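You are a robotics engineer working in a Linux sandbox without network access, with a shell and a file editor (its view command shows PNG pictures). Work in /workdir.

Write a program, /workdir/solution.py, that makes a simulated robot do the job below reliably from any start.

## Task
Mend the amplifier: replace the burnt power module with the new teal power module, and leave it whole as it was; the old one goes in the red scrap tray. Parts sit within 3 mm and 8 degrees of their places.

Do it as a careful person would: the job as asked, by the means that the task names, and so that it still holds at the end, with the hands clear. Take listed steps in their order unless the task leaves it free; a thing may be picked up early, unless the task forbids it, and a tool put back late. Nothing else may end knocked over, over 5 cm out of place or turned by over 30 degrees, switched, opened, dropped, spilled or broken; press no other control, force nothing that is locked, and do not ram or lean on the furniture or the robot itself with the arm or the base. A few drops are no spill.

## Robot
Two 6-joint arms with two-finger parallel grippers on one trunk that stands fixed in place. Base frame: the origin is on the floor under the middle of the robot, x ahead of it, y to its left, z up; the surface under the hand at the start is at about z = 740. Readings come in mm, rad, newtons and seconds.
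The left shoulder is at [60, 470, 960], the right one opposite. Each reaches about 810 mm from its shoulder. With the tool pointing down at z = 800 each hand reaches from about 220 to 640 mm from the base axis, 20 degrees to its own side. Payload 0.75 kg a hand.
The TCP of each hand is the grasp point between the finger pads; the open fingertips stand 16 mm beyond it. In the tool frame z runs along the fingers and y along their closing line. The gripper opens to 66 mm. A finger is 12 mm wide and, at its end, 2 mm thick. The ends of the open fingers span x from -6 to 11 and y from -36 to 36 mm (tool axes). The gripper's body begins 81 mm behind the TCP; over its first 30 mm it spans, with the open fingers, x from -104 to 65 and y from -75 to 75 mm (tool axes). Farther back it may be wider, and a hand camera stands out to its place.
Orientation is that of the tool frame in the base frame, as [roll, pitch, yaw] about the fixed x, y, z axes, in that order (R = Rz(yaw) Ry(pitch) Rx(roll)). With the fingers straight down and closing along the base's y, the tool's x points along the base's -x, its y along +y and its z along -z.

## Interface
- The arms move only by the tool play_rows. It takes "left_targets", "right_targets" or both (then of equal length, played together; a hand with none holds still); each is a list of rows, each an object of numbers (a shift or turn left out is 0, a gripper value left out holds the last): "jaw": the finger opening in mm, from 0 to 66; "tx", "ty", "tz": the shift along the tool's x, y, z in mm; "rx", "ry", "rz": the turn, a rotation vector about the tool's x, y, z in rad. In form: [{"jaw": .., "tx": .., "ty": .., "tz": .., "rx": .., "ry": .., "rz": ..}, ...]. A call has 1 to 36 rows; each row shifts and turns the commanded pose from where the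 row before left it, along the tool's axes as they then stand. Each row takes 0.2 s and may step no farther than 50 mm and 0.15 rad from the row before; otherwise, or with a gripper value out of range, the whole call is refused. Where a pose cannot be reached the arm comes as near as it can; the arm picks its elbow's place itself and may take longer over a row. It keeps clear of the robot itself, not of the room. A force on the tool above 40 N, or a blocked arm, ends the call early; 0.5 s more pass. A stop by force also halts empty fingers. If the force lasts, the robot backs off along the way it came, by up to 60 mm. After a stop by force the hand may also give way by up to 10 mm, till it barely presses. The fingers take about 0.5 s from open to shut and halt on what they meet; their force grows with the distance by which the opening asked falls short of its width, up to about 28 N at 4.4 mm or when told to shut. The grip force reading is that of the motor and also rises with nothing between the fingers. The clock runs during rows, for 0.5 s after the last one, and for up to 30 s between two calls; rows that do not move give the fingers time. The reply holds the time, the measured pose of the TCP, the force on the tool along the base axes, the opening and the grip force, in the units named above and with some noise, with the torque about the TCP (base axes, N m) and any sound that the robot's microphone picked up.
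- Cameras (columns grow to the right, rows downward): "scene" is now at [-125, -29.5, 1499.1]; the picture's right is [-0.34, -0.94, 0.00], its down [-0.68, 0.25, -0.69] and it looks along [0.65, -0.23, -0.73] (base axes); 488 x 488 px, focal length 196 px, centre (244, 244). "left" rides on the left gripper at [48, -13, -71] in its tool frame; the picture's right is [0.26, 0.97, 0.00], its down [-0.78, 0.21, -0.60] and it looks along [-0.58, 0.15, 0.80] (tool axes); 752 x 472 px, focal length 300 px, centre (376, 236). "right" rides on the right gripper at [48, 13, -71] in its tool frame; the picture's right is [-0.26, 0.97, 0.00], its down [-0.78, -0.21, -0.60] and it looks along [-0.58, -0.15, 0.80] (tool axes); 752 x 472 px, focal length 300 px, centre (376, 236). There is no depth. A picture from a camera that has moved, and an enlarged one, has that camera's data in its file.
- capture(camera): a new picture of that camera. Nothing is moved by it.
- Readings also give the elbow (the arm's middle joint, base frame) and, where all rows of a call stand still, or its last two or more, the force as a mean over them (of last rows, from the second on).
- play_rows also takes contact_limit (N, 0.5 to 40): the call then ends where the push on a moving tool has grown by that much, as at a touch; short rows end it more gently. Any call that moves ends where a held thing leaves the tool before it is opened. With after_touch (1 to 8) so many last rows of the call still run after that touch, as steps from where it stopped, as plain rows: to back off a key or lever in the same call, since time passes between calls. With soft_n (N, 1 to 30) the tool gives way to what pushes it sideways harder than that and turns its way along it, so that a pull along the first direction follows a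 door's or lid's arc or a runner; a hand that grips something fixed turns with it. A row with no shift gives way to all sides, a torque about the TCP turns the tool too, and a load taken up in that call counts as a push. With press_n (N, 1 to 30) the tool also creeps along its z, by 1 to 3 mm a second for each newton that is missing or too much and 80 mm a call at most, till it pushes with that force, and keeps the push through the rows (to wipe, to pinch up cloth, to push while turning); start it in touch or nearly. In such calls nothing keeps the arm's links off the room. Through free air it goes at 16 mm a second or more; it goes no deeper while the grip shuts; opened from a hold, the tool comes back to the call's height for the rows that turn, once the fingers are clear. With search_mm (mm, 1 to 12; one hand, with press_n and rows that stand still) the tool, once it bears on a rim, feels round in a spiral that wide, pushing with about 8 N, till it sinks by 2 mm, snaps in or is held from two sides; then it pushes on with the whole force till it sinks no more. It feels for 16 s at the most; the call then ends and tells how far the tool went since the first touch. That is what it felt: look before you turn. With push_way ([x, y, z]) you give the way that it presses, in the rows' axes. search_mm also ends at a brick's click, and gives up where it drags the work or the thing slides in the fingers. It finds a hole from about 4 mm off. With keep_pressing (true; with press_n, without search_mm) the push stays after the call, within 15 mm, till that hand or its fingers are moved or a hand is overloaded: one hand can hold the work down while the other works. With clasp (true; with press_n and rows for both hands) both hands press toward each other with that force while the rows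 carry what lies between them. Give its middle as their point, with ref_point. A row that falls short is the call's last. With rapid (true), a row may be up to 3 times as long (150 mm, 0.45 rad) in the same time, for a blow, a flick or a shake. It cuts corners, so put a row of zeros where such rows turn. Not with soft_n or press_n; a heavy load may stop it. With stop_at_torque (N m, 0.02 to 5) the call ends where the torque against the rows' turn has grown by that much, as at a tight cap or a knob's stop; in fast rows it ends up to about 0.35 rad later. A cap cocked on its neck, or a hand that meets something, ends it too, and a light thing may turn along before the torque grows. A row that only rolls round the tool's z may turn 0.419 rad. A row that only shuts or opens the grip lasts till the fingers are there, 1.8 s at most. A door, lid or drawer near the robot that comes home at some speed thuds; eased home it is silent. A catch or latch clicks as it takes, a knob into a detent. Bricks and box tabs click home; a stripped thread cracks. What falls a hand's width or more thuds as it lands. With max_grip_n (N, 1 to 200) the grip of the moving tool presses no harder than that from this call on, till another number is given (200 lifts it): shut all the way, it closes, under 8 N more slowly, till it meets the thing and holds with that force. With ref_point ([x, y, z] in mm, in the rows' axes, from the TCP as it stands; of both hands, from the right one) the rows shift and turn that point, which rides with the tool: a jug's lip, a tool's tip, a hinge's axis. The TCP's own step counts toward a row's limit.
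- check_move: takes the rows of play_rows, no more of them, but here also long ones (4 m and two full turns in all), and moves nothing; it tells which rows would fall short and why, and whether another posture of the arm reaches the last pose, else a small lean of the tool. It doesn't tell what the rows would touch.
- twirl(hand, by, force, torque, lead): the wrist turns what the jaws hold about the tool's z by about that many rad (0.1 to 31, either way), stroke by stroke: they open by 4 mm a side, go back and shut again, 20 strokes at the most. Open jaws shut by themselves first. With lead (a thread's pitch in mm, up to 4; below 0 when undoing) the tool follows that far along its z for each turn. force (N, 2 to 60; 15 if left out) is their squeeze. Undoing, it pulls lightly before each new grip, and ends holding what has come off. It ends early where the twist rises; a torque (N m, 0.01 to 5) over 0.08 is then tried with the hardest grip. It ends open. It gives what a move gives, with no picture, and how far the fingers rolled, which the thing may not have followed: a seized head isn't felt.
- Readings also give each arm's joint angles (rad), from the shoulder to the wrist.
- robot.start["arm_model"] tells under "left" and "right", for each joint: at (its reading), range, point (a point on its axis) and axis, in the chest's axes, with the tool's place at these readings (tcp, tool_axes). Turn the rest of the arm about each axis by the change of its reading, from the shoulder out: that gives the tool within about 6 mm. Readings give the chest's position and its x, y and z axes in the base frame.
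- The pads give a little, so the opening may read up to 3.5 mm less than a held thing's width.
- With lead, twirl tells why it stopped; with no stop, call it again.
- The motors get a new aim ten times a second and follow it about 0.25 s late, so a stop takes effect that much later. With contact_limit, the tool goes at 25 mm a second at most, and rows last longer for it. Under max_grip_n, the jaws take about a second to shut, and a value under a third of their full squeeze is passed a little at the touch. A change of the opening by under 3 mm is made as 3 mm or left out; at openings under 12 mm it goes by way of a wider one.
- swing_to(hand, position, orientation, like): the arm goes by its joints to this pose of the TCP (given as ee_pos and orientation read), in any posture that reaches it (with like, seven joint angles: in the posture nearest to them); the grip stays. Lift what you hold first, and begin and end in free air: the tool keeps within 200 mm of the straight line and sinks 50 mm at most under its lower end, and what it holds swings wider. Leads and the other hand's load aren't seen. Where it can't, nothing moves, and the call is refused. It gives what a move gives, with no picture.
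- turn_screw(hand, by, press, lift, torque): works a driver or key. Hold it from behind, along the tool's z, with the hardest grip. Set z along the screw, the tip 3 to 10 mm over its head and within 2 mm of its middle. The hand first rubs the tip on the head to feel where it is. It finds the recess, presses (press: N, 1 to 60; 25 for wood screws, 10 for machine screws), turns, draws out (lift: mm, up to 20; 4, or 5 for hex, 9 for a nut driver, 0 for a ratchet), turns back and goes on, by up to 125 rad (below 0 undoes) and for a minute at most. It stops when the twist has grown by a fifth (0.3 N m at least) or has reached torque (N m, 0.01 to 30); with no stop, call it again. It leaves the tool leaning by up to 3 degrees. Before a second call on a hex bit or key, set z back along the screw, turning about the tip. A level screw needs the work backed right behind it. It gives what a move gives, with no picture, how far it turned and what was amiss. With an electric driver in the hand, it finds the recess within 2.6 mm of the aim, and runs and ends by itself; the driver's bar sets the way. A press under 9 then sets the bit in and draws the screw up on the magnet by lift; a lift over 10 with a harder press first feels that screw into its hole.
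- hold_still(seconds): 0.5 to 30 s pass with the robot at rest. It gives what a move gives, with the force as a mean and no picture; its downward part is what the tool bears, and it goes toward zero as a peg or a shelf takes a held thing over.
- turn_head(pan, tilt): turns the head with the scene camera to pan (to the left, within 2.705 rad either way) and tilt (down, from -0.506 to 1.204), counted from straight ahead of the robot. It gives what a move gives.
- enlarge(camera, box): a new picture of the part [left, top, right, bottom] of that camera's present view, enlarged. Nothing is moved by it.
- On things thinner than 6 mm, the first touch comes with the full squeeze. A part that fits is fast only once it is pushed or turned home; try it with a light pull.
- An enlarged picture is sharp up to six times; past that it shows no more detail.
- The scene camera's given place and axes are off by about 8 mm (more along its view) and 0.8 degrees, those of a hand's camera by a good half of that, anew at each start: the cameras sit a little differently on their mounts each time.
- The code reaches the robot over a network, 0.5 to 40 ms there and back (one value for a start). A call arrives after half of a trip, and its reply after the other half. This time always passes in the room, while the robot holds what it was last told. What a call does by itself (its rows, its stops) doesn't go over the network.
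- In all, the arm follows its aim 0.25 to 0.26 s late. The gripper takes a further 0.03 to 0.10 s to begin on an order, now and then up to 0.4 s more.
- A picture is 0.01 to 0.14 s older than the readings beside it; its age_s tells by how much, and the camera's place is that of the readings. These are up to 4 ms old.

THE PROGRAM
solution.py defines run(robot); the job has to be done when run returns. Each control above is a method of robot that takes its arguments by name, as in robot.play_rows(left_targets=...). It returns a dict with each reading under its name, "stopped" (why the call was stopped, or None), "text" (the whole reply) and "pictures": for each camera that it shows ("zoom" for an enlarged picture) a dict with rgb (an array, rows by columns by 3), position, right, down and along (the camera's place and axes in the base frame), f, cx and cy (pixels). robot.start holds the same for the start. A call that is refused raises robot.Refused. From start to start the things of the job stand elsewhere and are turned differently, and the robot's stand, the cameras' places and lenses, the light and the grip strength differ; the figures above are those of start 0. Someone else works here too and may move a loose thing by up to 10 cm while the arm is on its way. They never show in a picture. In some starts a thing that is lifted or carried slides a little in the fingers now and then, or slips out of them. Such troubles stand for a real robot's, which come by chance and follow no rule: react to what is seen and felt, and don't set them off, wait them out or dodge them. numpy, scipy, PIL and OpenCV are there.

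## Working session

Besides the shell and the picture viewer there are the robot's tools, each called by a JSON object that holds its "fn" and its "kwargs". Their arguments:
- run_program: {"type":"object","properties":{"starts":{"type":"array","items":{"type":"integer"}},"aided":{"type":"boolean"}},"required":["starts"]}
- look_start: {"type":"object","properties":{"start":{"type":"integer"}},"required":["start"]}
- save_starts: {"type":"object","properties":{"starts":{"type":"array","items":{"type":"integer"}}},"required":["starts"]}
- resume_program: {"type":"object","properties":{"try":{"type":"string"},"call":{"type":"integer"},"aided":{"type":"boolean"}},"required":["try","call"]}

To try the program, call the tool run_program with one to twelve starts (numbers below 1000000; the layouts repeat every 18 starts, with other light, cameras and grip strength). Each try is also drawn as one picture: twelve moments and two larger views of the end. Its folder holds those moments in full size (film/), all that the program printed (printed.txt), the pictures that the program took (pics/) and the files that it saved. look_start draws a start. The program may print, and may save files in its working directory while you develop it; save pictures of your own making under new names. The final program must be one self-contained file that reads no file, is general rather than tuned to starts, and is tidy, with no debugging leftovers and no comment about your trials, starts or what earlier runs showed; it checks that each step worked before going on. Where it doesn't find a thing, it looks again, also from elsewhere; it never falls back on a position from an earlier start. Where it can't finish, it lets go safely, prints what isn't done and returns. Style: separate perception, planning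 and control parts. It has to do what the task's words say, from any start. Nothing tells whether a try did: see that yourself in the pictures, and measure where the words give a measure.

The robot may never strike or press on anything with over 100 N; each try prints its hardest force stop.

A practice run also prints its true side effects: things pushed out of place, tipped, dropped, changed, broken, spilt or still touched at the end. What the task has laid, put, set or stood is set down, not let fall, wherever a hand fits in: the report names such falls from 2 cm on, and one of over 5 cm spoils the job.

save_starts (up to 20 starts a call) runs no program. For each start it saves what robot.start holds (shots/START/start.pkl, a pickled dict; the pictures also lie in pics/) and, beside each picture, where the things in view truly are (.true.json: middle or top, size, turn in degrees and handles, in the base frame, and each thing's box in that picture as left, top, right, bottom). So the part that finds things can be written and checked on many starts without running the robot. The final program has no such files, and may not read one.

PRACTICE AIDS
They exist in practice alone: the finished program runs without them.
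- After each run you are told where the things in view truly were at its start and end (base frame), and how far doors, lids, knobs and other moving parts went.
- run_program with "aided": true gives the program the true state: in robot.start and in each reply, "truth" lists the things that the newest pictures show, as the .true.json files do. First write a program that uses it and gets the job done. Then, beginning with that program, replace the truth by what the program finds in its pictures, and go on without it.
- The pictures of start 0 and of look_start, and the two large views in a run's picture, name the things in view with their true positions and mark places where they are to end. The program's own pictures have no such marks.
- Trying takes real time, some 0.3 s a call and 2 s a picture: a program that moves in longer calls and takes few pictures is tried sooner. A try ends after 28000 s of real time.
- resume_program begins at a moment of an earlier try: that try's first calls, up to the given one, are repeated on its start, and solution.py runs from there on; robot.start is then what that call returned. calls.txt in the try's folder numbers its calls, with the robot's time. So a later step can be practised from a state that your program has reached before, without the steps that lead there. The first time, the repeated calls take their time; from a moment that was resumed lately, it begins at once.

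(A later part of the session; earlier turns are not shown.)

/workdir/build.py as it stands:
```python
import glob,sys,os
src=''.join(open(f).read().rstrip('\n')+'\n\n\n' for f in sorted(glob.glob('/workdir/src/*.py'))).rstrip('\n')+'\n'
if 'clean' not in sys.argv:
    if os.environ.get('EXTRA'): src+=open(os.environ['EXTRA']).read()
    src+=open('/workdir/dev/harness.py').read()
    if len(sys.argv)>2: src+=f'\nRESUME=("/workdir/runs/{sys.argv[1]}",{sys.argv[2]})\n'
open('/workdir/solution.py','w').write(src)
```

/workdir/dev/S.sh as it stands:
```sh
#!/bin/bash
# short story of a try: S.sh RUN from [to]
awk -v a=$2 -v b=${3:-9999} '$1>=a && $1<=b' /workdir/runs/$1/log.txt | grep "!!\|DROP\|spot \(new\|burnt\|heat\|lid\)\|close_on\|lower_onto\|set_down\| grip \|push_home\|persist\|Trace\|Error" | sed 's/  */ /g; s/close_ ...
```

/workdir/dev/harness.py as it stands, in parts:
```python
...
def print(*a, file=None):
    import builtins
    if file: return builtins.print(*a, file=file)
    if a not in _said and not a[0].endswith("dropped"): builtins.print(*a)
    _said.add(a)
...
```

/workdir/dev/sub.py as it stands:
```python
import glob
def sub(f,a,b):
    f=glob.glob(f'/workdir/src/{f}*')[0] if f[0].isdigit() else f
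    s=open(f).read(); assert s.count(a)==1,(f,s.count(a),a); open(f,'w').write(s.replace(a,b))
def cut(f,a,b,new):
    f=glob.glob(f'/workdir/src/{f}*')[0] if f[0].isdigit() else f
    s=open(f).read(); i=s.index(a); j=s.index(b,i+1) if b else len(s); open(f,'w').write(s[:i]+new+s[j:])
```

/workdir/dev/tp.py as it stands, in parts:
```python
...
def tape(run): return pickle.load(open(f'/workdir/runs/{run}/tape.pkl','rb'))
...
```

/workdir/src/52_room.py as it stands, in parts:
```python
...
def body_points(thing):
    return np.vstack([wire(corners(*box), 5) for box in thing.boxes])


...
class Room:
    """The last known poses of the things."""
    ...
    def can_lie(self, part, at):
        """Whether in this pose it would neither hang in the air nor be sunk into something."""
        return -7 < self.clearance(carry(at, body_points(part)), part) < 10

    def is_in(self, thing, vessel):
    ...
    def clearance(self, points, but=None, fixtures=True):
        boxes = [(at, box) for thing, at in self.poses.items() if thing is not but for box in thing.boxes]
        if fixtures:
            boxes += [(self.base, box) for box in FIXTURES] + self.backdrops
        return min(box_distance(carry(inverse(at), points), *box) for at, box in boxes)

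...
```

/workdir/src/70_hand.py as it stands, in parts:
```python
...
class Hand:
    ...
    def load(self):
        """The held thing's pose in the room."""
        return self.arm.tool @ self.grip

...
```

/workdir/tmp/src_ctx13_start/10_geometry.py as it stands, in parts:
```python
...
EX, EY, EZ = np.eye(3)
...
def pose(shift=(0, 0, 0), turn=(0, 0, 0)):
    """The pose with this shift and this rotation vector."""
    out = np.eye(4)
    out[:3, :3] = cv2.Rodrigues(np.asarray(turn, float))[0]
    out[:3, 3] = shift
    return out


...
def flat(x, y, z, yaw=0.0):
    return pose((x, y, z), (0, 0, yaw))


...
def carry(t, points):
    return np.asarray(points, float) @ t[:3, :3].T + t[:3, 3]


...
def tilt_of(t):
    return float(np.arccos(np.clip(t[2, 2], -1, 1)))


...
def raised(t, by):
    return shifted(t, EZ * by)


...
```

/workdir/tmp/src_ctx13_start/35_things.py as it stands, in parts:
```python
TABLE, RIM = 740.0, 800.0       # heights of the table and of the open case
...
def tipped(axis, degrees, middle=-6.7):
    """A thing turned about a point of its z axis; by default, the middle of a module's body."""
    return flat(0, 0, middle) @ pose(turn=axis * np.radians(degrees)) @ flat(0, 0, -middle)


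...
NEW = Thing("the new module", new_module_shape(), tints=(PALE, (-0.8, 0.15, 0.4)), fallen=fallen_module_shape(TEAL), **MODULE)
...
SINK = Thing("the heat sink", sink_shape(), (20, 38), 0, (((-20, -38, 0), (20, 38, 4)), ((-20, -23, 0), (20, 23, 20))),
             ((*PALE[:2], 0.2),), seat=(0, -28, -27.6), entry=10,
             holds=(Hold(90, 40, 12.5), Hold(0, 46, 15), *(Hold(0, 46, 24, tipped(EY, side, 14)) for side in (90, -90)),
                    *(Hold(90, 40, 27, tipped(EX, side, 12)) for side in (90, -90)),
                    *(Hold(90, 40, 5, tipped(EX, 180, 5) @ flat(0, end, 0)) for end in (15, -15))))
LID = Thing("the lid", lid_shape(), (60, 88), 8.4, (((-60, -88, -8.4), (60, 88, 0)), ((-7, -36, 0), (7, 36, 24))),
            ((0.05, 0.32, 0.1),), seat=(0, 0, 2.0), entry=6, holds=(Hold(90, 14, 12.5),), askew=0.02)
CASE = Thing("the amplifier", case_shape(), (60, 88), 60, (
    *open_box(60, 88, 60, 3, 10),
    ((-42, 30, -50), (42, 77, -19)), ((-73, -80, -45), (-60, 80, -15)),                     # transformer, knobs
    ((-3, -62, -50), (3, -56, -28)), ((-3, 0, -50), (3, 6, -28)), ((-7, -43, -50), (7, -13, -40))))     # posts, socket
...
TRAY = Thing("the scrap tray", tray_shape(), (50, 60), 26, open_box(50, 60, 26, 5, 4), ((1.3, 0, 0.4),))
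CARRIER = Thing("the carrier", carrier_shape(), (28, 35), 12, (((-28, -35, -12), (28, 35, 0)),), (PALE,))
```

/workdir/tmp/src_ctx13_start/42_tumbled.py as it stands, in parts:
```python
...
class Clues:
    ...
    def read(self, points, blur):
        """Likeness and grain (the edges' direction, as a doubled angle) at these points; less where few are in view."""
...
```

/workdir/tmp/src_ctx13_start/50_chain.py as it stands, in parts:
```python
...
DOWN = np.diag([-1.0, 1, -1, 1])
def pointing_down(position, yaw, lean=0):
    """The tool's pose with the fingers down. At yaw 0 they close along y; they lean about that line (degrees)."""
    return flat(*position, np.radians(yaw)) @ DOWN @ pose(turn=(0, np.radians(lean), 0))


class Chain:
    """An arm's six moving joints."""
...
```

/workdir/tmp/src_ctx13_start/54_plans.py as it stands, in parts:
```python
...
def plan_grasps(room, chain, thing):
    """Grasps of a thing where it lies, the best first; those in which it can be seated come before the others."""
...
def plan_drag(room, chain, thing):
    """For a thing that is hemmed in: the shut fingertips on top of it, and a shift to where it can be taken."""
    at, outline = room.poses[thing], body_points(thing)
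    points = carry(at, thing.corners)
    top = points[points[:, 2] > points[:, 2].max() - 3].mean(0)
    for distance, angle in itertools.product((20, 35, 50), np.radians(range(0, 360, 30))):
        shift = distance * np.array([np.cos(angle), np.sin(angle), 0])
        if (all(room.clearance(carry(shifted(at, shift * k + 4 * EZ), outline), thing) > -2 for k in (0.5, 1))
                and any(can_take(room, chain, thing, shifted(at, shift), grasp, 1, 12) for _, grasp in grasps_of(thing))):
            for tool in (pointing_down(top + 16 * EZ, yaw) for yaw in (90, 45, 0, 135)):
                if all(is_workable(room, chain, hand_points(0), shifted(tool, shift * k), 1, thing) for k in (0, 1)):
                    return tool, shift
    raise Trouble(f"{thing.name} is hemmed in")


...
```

View /workdir/runs/058_start218/film.png

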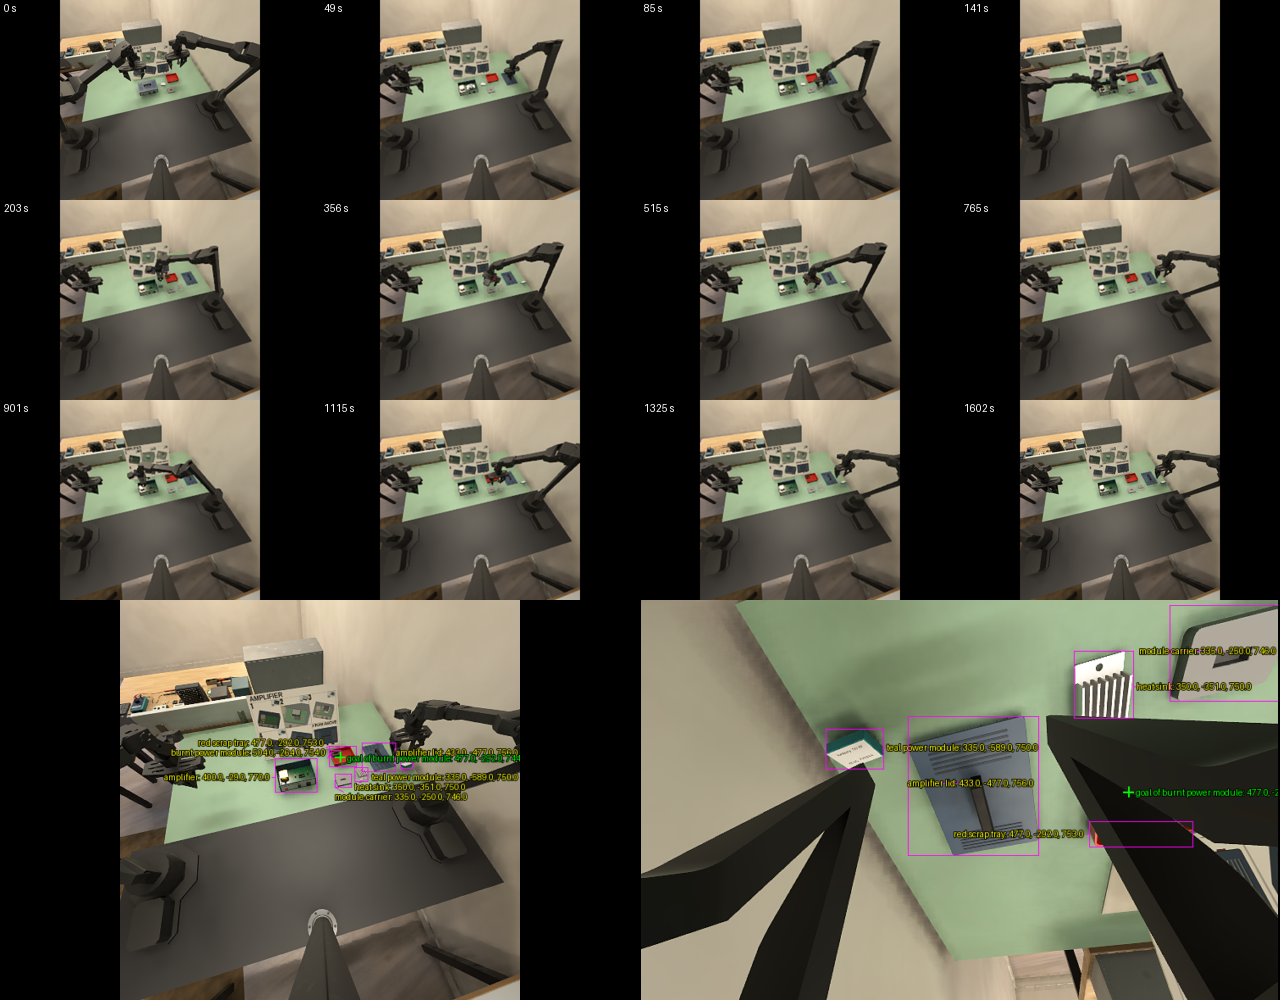

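```bash
cd /workdir; cat > tmp/ed.py <<'E'
from sub import *
sub('54','''            for tool in (pointing_down(top + 16 * EZ, yaw) for yaw in (90, 45, 0, 135)):
''','''            for lean, yaw in itertools.product((0, -25, 25), (90, 45, 0, 135)):
                tool = pointing_down(top, yaw, lean) @ pose((0, 0, -16))
''')
sub('52','''        return -7 < self.clearance(carry(at, body_points(part)), part) < 10
''','''        middle = carry(at, [np.mean(part.boxes[0], 0)])
        return -7 < self.clearance(carry(at, body_points(part)), part) < 10 and self.clearance(middle, part, False) > -2
''')
E
PYTHONPATH=$PYTHONPATH:dev:. python3 tmp/ed.py; cat dev/replay.py; python3 build.py
```

```text
"""replay a try offline with the present sources: replay(run, upto) -> namespace"""
import glob,sys,io
def replay(name,upto=10**9,hook=None,out='/workdir/tmp/replay.txt',own=False):
    src=open(f'/workdir/runs/{name}/solution.py').read() if own else ''.join(open(f).read()+'\n\n' for f in sorted(glob.glob('/workdir/src/*.py')))+open('/workdir/dev/harness.py').read()
    import types; m=types.ModuleType('sol'); sys.modules['sol']=m; g=m.__dict__; exec(compile(src,'sol','exec'),g)
    g['Dbg'].hook=hook
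    class Stop:
        Refused=type('Refused',(Exception,),{})
        def __bool__(s): return False
        def __getattr__(s,n): raise SystemExit('stop')
    try: g['run'](Stop(),f'/workdir/runs/{name}',upto,out)
    except SystemExit as e: print('replay:',e)
    return m
```

```bash
cd /workdir; grep -n "lower_onto\|spot scrap\|spot carrier\|spot amplifier" runs/058_start218/log.txt | head -20 | cut -c1-150; cat > tmp/t1.py <<'E'
import glob,pickle,sys,types,time
src=''.join(open(f).read()+'\n\n' for f in sorted(glob.glob('/workdir/src/*.py')))
m=types.ModuleType('sol'); sys.modules['sol']=m; exec(compile(src,'sol','exec'),m.__dict__)
from sol import *
start=pickle.load(open('runs/058_start218/tape.pkl','rb'))[0][2]
chain=Chain(start['arm_model']['right'],np.round(start['chest position']))
room=Room(); room.base=flat(9,-10,0)
room.poses={CASE:flat(415,-40,800),LID:flat(440,-488,749),SINK:flat(358,-361,741),TRAY:flat(487,-303,766),CARRIER:flat(343,-256,752)}
for yaw in range(0,180,30):
  for axis,deg in ((EY,28.6),(EY,-28.6),(EY,90),(EY,180),(EX,90)):
    at=flat(342,-600,760,np.radians(yaw))@tipped(axis,deg)
    at=raised(at,TABLE-carry(at,NEW.corners)[:,2].min())
    room.poses[NEW]=at
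    g=next(plan_grasps(room,chain,NEW),None); t=time.time()
    d=None
    if g is None:
        try: d=plan_drag(room,chain,NEW); d=(np.degrees(tilt_of(d[0]@DOWN)).round(),d[1].round())
        except Trouble as e: d=e
    print(yaw,axis,deg,room.can_lie(NEW,at),g and (g.width,round(np.degrees(tilt_of(at@g.tool@DOWN)))),d,round(time.time()-t,1))
E
timeout 500 python3 tmp/t1.py
```

```text
49:  41    lower_onto [440.0 -490.0 748.4 y-90.0 t0.0]
68:  55     spot amplifier [421.7 -40.9 799.8 y-1.2 t0.1] (1.0, 182) 1 true(399 -30 770 y0 t0)
90:  73    lower_onto [360.0 -360.0 740.0 y-90.0 t0.0]
115:  92     spot amplifier [403.2 -35.9 804.5 y1.7 t2.3] (0.96, 262) 2 true(399 -30 770 y0 t0)
118:  94     spot amplifier [406.0 -24.6 799.9 y1.3 t0.3] (0.93, 316) 1 true(399 -30 770 y0 t0)
121:  96     spot amplifier [406.0 -25.0 800.1 y0.4 t0.3] (1.0, 239) 1 true(399 -30 770 y0 t0)
124:  98     spot amplifier [407.0 -25.4 800.2 y0.6 t0.3] (0.94, 344) 1 true(399 -30 770 y0 t0)
131: 103     spot amplifier [422.0 -40.9 799.8 y-1.2 t0.1] (0.99, 240) 1 true(399 -30 770 y0 t0)
192: 154    spot scrap tray [487.4 -304.3 764.9 y0.1 t0.2] (1.0, 81) 1 true(477 -292 753 y1 t0)
198: 157     spot amplifier [423.0 -40.2 799.7 y-0.6 t0.1] (0.97, 316) 1 true(400 -29 770 y1 t0)
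203: 161    spot scrap tray [486.9 -304.0 765.5 y0.1 t0.4] (1.0, 29) 1 true(477 -292 753 y1 t0)
204: 162    spot carrier [346.4 -253.8 751.9 y-1.5 t0.7] (0.99, 22) 2 true(335 -245 746 y0 t0)
240: 186     spot amplifier [422.8 -40.3 799.7 y-0.6 t0.1] (0.99, 285) 1 true(400 -29 770 y1 t0)
250: 196    spot scrap tray [489.9 -308.4 765.6 y-0.1 t0.2] (0.89, 65) 1 true(477 -292 753 y1 t0)
251: 197    spot carrier [346.2 -255.0 752.0 y-1.5 t0.2] (1.0, 36) 1 true(335 -245 746 y0 t0)
279: 219     spot amplifier [422.7 -40.3 799.7 y-0.6 t0.1] (0.99, 283) 1 true(400 -29 770 y1 t0)
305: 234     spot amplifier [422.9 -40.3 799.9 y-0.6 t0.1] (0.99, 284) 1 true(400 -29 770 y1 t0)
442: 284     spot amplifier [422.9 -40.5 799.9 y-0.6 t0.0] (0.99, 285) 1 true(400 -29 770 y1 t0)
509: 305    spot scrap tray [495.1 -308.7 759.3 y0.4 t1.0] (1.0, 89) 1 true(477 -292 753 y1 t0)
510: 306    spot carrier [346.8 -254.8 751.3 y-0.8 t0.1] (1.0, 66) 1 true(335 -245 746 y0 t0)
0 [0. 1. 0.] 28.6 True None (np.float64(25.0), array([18., 30.,  0.])) 1.5
0 [0. 1. 0.] -28.6 True None (np.float64(25.0), array([18., 30.,  0.])) 1.6
0 [0. 1. 0.] 90 True (13, 15) None 0.0
0 [0. 1. 0.] 180 True (32, 45) None 0.0
0 [1. 0. 0.] 90 True (32, 15) None 0.0
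30 [0. 1. 0.] 28.6 True (44, 44) None 0.0
30 [0. 1. 0.] -28.6 True (44, 46) None 0.0
30 [0. 1. 0.] 90 True (44, 45) None 0.0
30 [0. 1. 0.] 180 True (44, 45) None 0.0
30 [1. 0. 0.] 90 True (32, 45) None 0.0
60 [0. 1. 0.] 28.6 True (44, 29) None 0.0
60 [0. 1. 0.] -28.6 True (44, 16) None 0.0
60 [0. 1. 0.] 90 True (44, 45) None 0.0
60 [0. 1. 0.] 180 True (44, 45) None 0.0
60 [1. 0. 0.] 90 True (13, 45) None 0.0
90 [0. 1. 0.] 28.6 True (44, 14) None 0.0
90 [0. 1. 0.] -28.6 True (44, 16) None 0.0
90 [0. 1. 0.] 90 True (44, 45) None 0.0
90 [0. 1. 0.] 180 True (44, 45) None 0.0
90 [1. 0. 0.] 90 True (13, 45) None 0.0
120 [0. 1. 0.] 28.6 True (44, 44) None 0.0
120 [0. 1. 0.] -28.6 True (44, 16) None 0.0
120 [0. 1. 0.] 90 True (44, 45) None 0.0
120 [0. 1. 0.] 180 True (32, 45) None 0.0
120 [1. 0. 0.] 90 True (32, 45) None 0.0
150 [0. 1. 0.] 28.6 True None (np.float64(25.0), array([18., 30.,  0.])) 1.8
150 [0. 1. 0.] -28.6 True None (np.float64(25.0), array([ 0., 35.,  0.])) 1.8
150 [0. 1. 0.] 90 True (13, 15) None 0.0
150 [0. 1. 0.] 180 True (32, 45) None 0.0
150 [1. 0. 0.] 90 True (32, 45) None 0.0
```

```bash
cd /workdir; sed -i 's/^_WANT = .*/_WANT = {LID: 1, SINK: 1, OLD: 1, NEW: 1}/' dev/x3.py; EXTRA=dev/x3.py python3 build.py; cp -r src tmp/src_ctx13a
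```

```text
(no output)
```

{"fn": "run_program", "kwargs": {"starts": [218,181,182,183,184,185,186,187], "aided": true}}

```text
start 218: the program ran to its end; ended at 612 s after 522 calls; force stops 0; side effects: none; picture: runs/059_start218/film.png
truly, at the start (base frame, mm): teal power module middle [420.0, -188.0, 750.0], turned -107.0 degrees; amplifier lid middle [405.0, -30.0, 810.0], turned -90.0 degrees; red scrap tray top [475.0, -300.0, 744.0], turned -90.0 degrees; module carrier middle [335.0, -245.0, 746.0], turned -90.0 degrees; amplifier middle [399.0, -30.0, 770.0], turned -90.0 degrees; red scrap tray middle [475.0, -300.0, 753.0], turned -90.0 degrees; leaflet middle [655.0, -100.0, 873.0], turned -91.0 degrees
truly, at the end (base frame, mm): heat sink middle [407.0, -58.0, 782.0], turned -89.0 degrees; amplifier lid middle [406.0, -30.0, 810.0], turned -89.0 degrees; burnt power module middle [480.0, -291.0, 754.0], turned 91.0 degrees; red scrap tray top [478.0, -296.0, 744.0], turned -89.0 degrees; module carrier middle [335.0, -245.0, 746.0], turned -90.0 degrees; red scrap tray middle [478.0, -296.0, 753.0], turned -89.0 degrees; amplifier middle [400.0, -30.0, 770.0], turned -89.0 degrees
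take off the heat sink: stopped in row 8 (right hand): the held thing left the tool; the commanded pose is now the measured one
put the burnt module in the scrap tray: the burnt module is not seen in the fingers
The amplifier is mended.

start 181: the program ran to its end; ended at 474 s after 417 calls; force stops 0; side effects: none; picture: runs/059_start181/film.png
truly, at the start (base frame, mm): teal power module middle [530.0, -176.0, 750.0], turned 20.0 degrees; amplifier lid middle [455.0, -30.0, 810.0], turned -90.0 degrees; red scrap tray top [525.0, -300.0, 744.0], turned -90.0 degrees; module carrier middle [385.0, -245.0, 746.0], turned -90.0 degrees; red scrap tray middle [525.0, -300.0, 753.0], turned -90.0 degrees; amplifier middle [449.0, -30.0, 770.0], turned -90.0 degrees; leaflet middle [742.0, -54.0, 873.0], turned -93.0 degrees
truly, at the end (base frame, mm): teal power module middle [530.0, -176.0, 750.0], turned 20.0 degrees; heat sink middle [525.0, -546.0, 750.0], turned 1.0 degrees; amplifier lid middle [386.0, -489.0, 756.0], turned -90.0 degrees; burnt power module middle [455.0, -58.0, 762.0], turned -90.0 degrees; red scrap tray top [536.0, -299.0, 744.0], turned -88.0 degrees; red scrap tray middle [536.0, -299.0, 753.0], turned -88.0 degrees; module carrier middle [385.0, -245.0, 746.0], turned -90.0 degrees; amplifier middle [449.0, -30.0, 770.0], turned -90.0 degrees
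take off the heat sink: the fingers cannot get at the heat sink
take off the heat sink: a pose is out of the arm's reach
draw the hands back: a pose is out of the arm's reach
Not done: take off the heat sink; put the burnt module in the scrap tray; fit the new module; refit the heat sink; refit the lid

start 182: the program ran to its end; ended at 694 s after 594 calls; force stops 0; side effects: none; picture: runs/059_start182/film.png
truly, at the start (base frame, mm): teal power module middle [420.0, -188.0, 750.0], turned -107.0 degrees; amplifier lid middle [405.0, -30.0, 810.0], turned -90.0 degrees; red scrap tray top [475.0, -300.0, 744.0], turned -90.0 degrees; amplifier middle [399.0, -30.0, 770.0], turned -90.0 degrees; module carrier middle [335.0, -245.0, 746.0], turned -90.0 degrees; leaflet middle [655.0, -100.0, 873.0], turned -91.0 degrees; red scrap tray middle [475.0, -300.0, 753.0], turned -90.0 degrees
truly, at the end (base frame, mm): heat sink middle [406.0, -58.0, 782.0], turned -89.0 degrees; amplifier lid middle [406.0, -30.0, 810.0], turned -89.0 degrees; burnt power module middle [483.0, -287.0, 754.0], turned 89.0 degrees; red scrap tray top [481.0, -293.0, 744.0], turned -91.0 degrees; module carrier middle [334.0, -247.0, 746.0], turned -91.0 degrees; red scrap tray middle [481.0, -293.0, 753.0], turned -91.0 degrees; amplifier middle [400.0, -30.0, 770.0], turned -89.0 degrees
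put the burnt module in the scrap tray: the burnt module is not seen in the fingers
put the burnt module in the scrap tray: the burnt module is no longer seen where it was
The amplifier is mended.

start 183: the program ran to its end; ended at 835 s after 687 calls; force stops 0; side effects: none; picture: runs/059_start183/film.png
truly, at the start (base frame, mm): teal power module middle [419.0, -162.0, 750.0], turned -146.0 degrees; amplifier lid middle [455.0, -30.0, 810.0], turned -90.0 degrees; red scrap tray top [525.0, -300.0, 744.0], turned -90.0 degrees; amplifier middle [449.0, -30.0, 770.0], turned -90.0 degrees; module carrier middle [385.0, -245.0, 746.0], turned -90.0 degrees; red scrap tray middle [525.0, -300.0, 753.0], turned -90.0 degrees; leaflet middle [750.0, -113.0, 873.0], turned -75.0 degrees
truly, at the end (base frame, mm): heat sink middle [457.0, -56.0, 782.0], turned -89.0 degrees; amplifier lid middle [457.0, -28.0, 810.0], turned -89.0 degrees; burnt power module middle [529.0, -285.0, 754.0], turned -91.0 degrees; red scrap tray top [526.0, -291.0, 744.0], turned -91.0 degrees; module carrier middle [385.0, -244.0, 746.0], turned -90.0 degrees; red scrap tray middle [526.0, -291.0, 753.0], turned -91.0 degrees; amplifier middle [451.0, -28.0, 770.0], turned -89.0 degrees
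The amplifier is mended.

start 184: the program ran to its end; ended at 682 s after 533 calls; force stops 0; side effects: none; picture: runs/059_start184/film.png
truly, at the start (base frame, mm): teal power module middle [288.0, -157.0, 750.0], turned 135.0 degrees; amplifier lid middle [405.0, -30.0, 810.0], turned -90.0 degrees; red scrap tray top [475.0, -300.0, 744.0], turned -90.0 degrees; amplifier middle [399.0, -30.0, 770.0], turned -90.0 degrees; red scrap tray middle [475.0, -300.0, 753.0], turned -90.0 degrees; module carrier middle [335.0, -245.0, 746.0], turned -90.0 degrees; leaflet middle [685.0, -87.0, 873.0], turned -94.0 degrees
truly, at the end (base frame, mm): teal power module middle [406.0, -57.0, 762.0], turned -89.0 degrees; heat sink middle [406.0, -57.0, 782.0], turned -89.0 degrees; amplifier lid middle [406.0, -29.0, 810.0], turned -89.0 degrees; burnt power module middle [479.0, -293.0, 754.0], turned -91.0 degrees; red scrap tray top [477.0, -299.0, 744.0], turned -90.0 degrees; module carrier middle [335.0, -245.0, 746.0], turned -90.0 degrees; red scrap tray middle [477.0, -299.0, 753.0], turned -90.0 degrees; amplifier middle [400.0, -29.0, 770.0], turned -89.0 degrees
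take off the heat sink: stopped in row 6 (right hand): the held thing left the tool; the commanded pose is now the measured one
fit the new module: the new module is no longer seen where it was
The amplifier is mended.

start 185: the program ran to its end; ended at 601 s after 496 calls; force stops 0; side effects: none; picture: runs/059_start185/film.png
truly, at the start (base frame, mm): teal power module middle [283.0, -154.0, 750.0], turned 26.0 degrees; amplifier lid middle [405.0, -30.0, 810.0], turned -90.0 degrees; red scrap tray top [475.0, -300.0, 744.0], turned -90.0 degrees; amplifier middle [399.0, -30.0, 770.0], turned -90.0 degrees; module carrier middle [335.0, -245.0, 746.0], turned -90.0 degrees; red scrap tray middle [475.0, -300.0, 753.0], turned -90.0 degrees; leaflet middle [703.0, -77.0, 873.0], turned -79.0 degrees
truly, at the end (base frame, mm): teal power module middle [410.0, -55.0, 762.0], turned 92.0 degrees; heat sink middle [410.0, -55.0, 782.0], turned -88.0 degrees; amplifier lid middle [409.0, -27.0, 810.0], turned -88.0 degrees; burnt power module middle [478.0, -296.0, 754.0], turned -134.0 degrees; red scrap tray top [476.0, -300.0, 744.0], turned -90.0 degrees; module carrier middle [335.0, -245.0, 746.0], turned -90.0 degrees; red scrap tray middle [476.0, -300.0, 753.0], turned -90.0 degrees; amplifier middle [403.0, -27.0, 770.0], turned -88.0 degrees
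put the burnt module in the scrap tray: the burnt module is no longer seen where it was
The amplifier is mended.

start 186: the program ran to its end; ended at 566 s after 500 calls; force stops 0; side effects: none; picture: runs/059_start186/film.png
truly, at the start (base frame, mm): teal power module middle [428.0, -198.0, 750.0], turned -10.0 degrees; amplifier lid middle [405.0, -30.0, 810.0], turned -90.0 degrees; red scrap tray top [475.0, -300.0, 744.0], turned -90.0 degrees; amplifier middle [399.0, -30.0, 770.0], turned -90.0 degrees; module carrier middle [335.0, -245.0, 746.0], turned -90.0 degrees; red scrap tray middle [475.0, -300.0, 753.0], turned -90.0 degrees
truly, at the end (base frame, mm): heat sink middle [405.0, -58.0, 782.0], turned -89.0 degrees; amplifier lid middle [405.0, -30.0, 810.0], turned -89.0 degrees; burnt power module middle [480.0, -293.0, 754.0], turned 89.0 degrees; red scrap tray top [476.0, -299.0, 744.0], turned -90.0 degrees; module carrier middle [335.0, -245.0, 746.0], turned -90.0 degrees; red scrap tray middle [476.0, -299.0, 753.0], turned -90.0 degrees; amplifier middle [399.0, -30.0, 770.0], turned -89.0 degrees
fit the new module: the new module is no longer seen where it was
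The amplifier is mended.

start 187: the program ran to its end; ended at 778 s after 652 calls; force stops 0; side effects: none; picture: runs/059_start187/film.png
truly, at the start (base frame, mm): teal power module middle [340.0, -178.0, 750.0], turned 98.0 degrees; amplifier lid middle [405.0, -30.0, 810.0], turned -90.0 degrees; red scrap tray top [475.0, -300.0, 744.0], turned -90.0 degrees; amplifier middle [399.0, -30.0, 770.0], turned -90.0 degrees; red scrap tray middle [475.0, -300.0, 753.0], turned -90.0 degrees; module carrier middle [290.0, -208.0, 746.0], turned -101.0 degrees; leaflet middle [646.0, -5.0, 873.0], turned -87.0 degrees
truly, at the end (base frame, mm): teal power module middle [406.0, -57.0, 762.0], turned -90.0 degrees; heat sink middle [406.0, -57.0, 782.0], turned -90.0 degrees; amplifier lid middle [406.0, -29.0, 810.0], turned -90.0 degrees; burnt power module middle [499.0, -271.0, 754.0], turned -100.0 degrees; red scrap tray top [476.0, -294.0, 744.0], turned -90.0 degrees; red scrap tray middle [476.0, -294.0, 753.0], turned -90.0 degrees; module carrier middle [290.0, -208.0, 746.0], turned -101.0 degrees; amplifier middle [400.0, -29.0, 770.0], turned -90.0 degrees
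fit the new module: the fingers cannot get at the new module
fit the new module: the new module is no longer seen where it was
The amplifier is mended.
```

```bash
cd /workdir; dev/S.sh 059_start181 60 2>/dev/null | grep -v CANNOT | cut -c1-170 | grep -v "None (0.0" | head -70; tail -40 runs/059_start181/log.txt | cut -c1-200
```

```text
 68 spot lid [451.9 -94.2 806.3 y3.5 t5.1] (0.74, 215) 1 true(439 -96 814 y3 t5)
 71 grip 0.1 0.1 0.5 0.4 -0.3 0.2 load [453.3 -94.4 842.7 y3.7 t5.1] true(440 -97 851 y3 t5)
 75 grip 0.1 0.0 0.5 0.4 -0.3 0.1 load [402.3 -490.5 774.1 y-0.1 t0.4] true(388 -490 781 y0 t0)
 75 lower_onto [400.0 -490.0 748.4 y0.0 t0.0]
 86 spot lid [399.6 -490.1 749.5 y-0.0 t0.3] (0.98, 382) 1 true(386 -489 756 y0 t0)
 86 persist take off the heat sink
 90 spot heat sink [466.6 -57.1 772.3 y0.3 t0.4] (0.97, 237) 1 true(455 -58 782 y0 t0)
 91 heat sink grasp[0.0 2.8 21.5 y90.0 t0.0] w40 o54 True
 94 spot heat sink [466.8 -57.3 772.4 y0.1 t0.4] (0.95, 250) 1 true(455 -58 782 y0 t0)
 105 spot heat sink [466.9 -57.5 771.9 y0.0 t0.3] (0.95, 246) 1 true(455 -58 782 y0 t0)
 109 grip 0.1 -0.3 -0.1 -0.5 -0.2 0.2 load [466.7 -57.2 821.2 y0.3 t1.1] true(455 -58 831 y0 t0)
 116 DROP the heat sink [517.8 -352.2 849.9 y-0.1 t0.6]
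 116 !! park Trouble('dropped')
 124 spot heat sink None (0.6, 246) 6 true(505 -285 754 y-3 t180)
 127 spot heat sink None (0.55, 157) 6 true(505 -285 754 y-3 t180)
 130 spot heat sink None (0.7, 171) 3 true(505 -285 754 y-3 t180)
 130 spot heat sink AGREED T[517.4 -287.4 769.1 y-2.9 t0.7] [('T[517.5 -285.2 766.6 y-2.7 t2.0]', 1.15)]
 130 !! choose_grasp Trouble('the fingers cannot get at the heat sink')
 151 spot heat sink None (0.6, 385) 6 true(520 -284 754 y-3 t180)
 154 spot heat sink None (0.67, 279) 6 true(520 -284 754 y-3 t180)
 157 spot heat sink None (0.64, 259) 6 true(520 -284 754 y-3 t180)
 157 spot heat sink AGREED T[532.3 -283.2 766.7 y177.9 t1.3] [('T[532.5 -283.3 766.1 y177.3 t1.3]', 1.21)]
 158 heat sink grasp[0.0 -17.8 -4.0 y0.0 t180.0] w40 o54 False
 161 spot heat sink T[532.6 -283.4 765.5 y177.3 t0.2] (0.88, 277) 1 true(520 -284 754 y-3 t180)
 169 grip -0.3 0.4 -2.1 -0.1 0.2 1.2 load [527.3 -285.5 837.9 y-74.5 t179.5] true(515 -286 827 y-4 t179)
 173 grip -0.4 0.4 -2.0 0.1 0.4 1.1 load [423.8 -348.3 783.4 y113.5 t179.7] true(410 -348 772 y-90 t180)
 173 lower_onto T[420.0 -350.0 760.0 y90.0 t0.0]
 184 spot heat sink T[420.0 -349.9 763.0 y90.4 t1.3] (0.79, 385) 9 
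 187 spot heat sink T[418.9 -349.5 762.9 y90.1 t1.0] (0.86, 318) 10 
 190 spot heat sink T[419.2 -349.7 762.6 y90.0 t0.9] (0.9, 381) 1 
 191 heat sink grasp[-0.0 23.3 0.6 y-90.0 t135.0] w40 o54 False
 194 spot heat sink T[421.2 -349.6 762.7 y90.0 t0.8] (0.93, 318) 1 
 200 grip 0.1 0.2 -0.7 -0.3 -0.1 0.3 load [423.3 -346.3 847.0 y-73.9 t178.3] true(409 -347 834 y-90 t179)
 202 !! glide Trouble("a pose is out of the arm's reach")
 206 !! glide Trouble("a pose is out of the arm's reach")
 206 set_down
 246 spot heat sink T[423.1 -345.4 762.9 y89.9 t1.4] (0.77, 385) 9 true(409 -346 750 y89 t180)
 249 spot heat sink T[422.3 -344.7 762.4 y89.6 t0.8] (0.9, 318) 1 true(409 -346 750 y89 t180)
 250 heat sink grasp[-0.0 23.3 0.6 y-90.0 t135.0] w40 o54 False
 253 spot heat sink T[424.2 -345.3 762.4 y89.4 t0.7] (0.93, 318) 1 true(409 -346 750 y89 t180)
 258 grip 0.1 0.1 -0.1 0.1 -0.4 0.1 load [425.3 -343.3 845.0 y-7.9 t178.7] true(411 -343 832 y89 t179)
 264 grip 0.1 -0.2 0.3 0.0 -0.0 0.3 load [554.1 -551.9 798.2 y89.9 t65.5] true(550 -548 801 y-88 t66)
 264 lower_onto [554.6 -550.0 774.4 y90.0 t65.0]
 274 !! glide Trouble("a pose is out of the arm's reach")
 279 !! glide Trouble("a pose is out of the arm's reach")
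 284 !! glide Trouble("a pose is out of the arm's reach")
 289 !! glide Trouble("a pose is out of the arm's reach")
 294 !! glide Trouble("a pose is out of the arm's reach")
 299 !! glide Trouble("a pose is out of the arm's reach")
 304 !! glide Trouble("a pose is out of the arm's reach")
 309 !! glide Trouble("a pose is out of the arm's reach")
 314 !! glide Trouble("a pose is out of the arm's reach")
 319 !! glide Trouble("a pose is out of the arm's reach")
 324 !! glide Trouble("a pose is out of the arm's reach")
 324 persist draw the hands back
 327 !! glide Trouble("a pose is out of the arm's reach")
 333 !! glide Trouble("a pose is out of the arm's reach")
 339 !! glide Trouble("a pose is out of the arm's reach")
 345 !! glide Trouble("a pose is out of the arm's reach")
 351 !! glide Trouble("a pose is out of the arm's reach")
 357 !! glide Trouble("a pose is out of the arm's reach")
 363 !! glide Trouble("a pose is out of the arm's reach")
 369 !! glide Trouble("a pose is out of the arm's reach")
 375 !! glide Trouble("a pose is out of the arm's reach")
 381 !! glide Trouble("a pose is out of the arm's reach")
 387 !! glide Trouble("a pose is out of the arm's reach")
 393 !! glide Trouble("a pose is out of the arm's reach")
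 399 !! glide Trouble("a pose is out of the arm's reach")
 405 !! glide Trouble("a pose is out of the arm's reach")
 411 !! glide Trouble("a pose is out of the arm's reach")
 397     r glide [518.5 -549.3 891.6 y1.8 t73.0] miss 0.0 -0.0 -0.1 0.0 -0.0 -0.0 F [ 2  0 -6] w 66.0
 399    r jaws [518.4 -549.3 891.7 y2.0 t73.0] miss  F [ 3  0 -6] w 66.0
 399   !! glide Trouble("a pose is out of the arm's reach")
 399  recover
 399   end_brace
 399   rise
 400    r glide [518.4 -549.3 891.8 y1.9 t73.0] miss -0.0 0.0 -0.1 0.0 0.0 0.1 F [ 2  0 -6] w 66.0
 402   r jaws [518.3 -549.4 891.9 y1.9 t73.1] miss  F [ 2  0 -6] w 66.0
 402  withdraw
 402   recover
 402    end_brace
 402    rise
 403     r glide [518.2 -549.4 892.0 y2.0 t73.0] miss 0.1 -0.0 -0.1 -0.0 -0.1 -0.1 F [ 4 -1 -4] w 66.0
 405    r jaws [518.2 -549.4 892.1 y1.9 t73.1] miss  F [ 3 -1 -4] w 66.0
 405   !! glide Trouble("a pose is out of the arm's reach")
 405  recover
 405   end_brace
 405   rise
 406    r glide [518.2 -549.4 892.3 y1.9 t73.1] miss 0.0 -0.0 -0.2 -0.0 -0.0 -0.0 F [ 3 -1 -4] w 66.0
 408   r jaws [518.2 -549.4 892.4 y1.9 t73.1] miss  F [ 3 -1 -4] w 66.0
 408  withdraw
 408   recover
 408    end_brace
 408    rise
 409     r glide [518.5 -549.3 892.6 y1.9 t73.1] miss -0.3 -0.1 -0.2 -0.0 0.0 -0.0 F [ 3  0 -4] w 66.0
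 411    r jaws [518.4 -549.3 892.7 y2.0 t73.1] miss  F [ 3 -1 -4] w 66.0
 411   !! glide Trouble("a pose is out of the arm's reach")
 411  recover
 411   end_brace
 411   rise
 412    r glide [518.4 -549.3 892.8 y1.9 t73.2] miss -0.0 0.0 -0.1 0.0 0.0 0.1 F [ 4 -2 -3] w 66.0
 414   r jaws [518.4 -549.3 893.0 y1.9 t73.2] miss  F [ 2 -1 -3] w 66.0
 414  withdraw
 414   recover
 414    end_brace
 414    rise
 415     r glide [518.4 -549.3 893.1 y1.9 t73.2] miss 0.0 -0.0 -0.1 -0.0 -0.0 -0.0 F [ 3 -1 -6] w 66.0
 417    r jaws [518.5 -549.5 893.1 y1.9 t73.2] miss  F [ 2 -1 -4] w 66.0
 417   !! glide Trouble("a pose is out of the arm's reach")
 417 cpu 113.99217855
```

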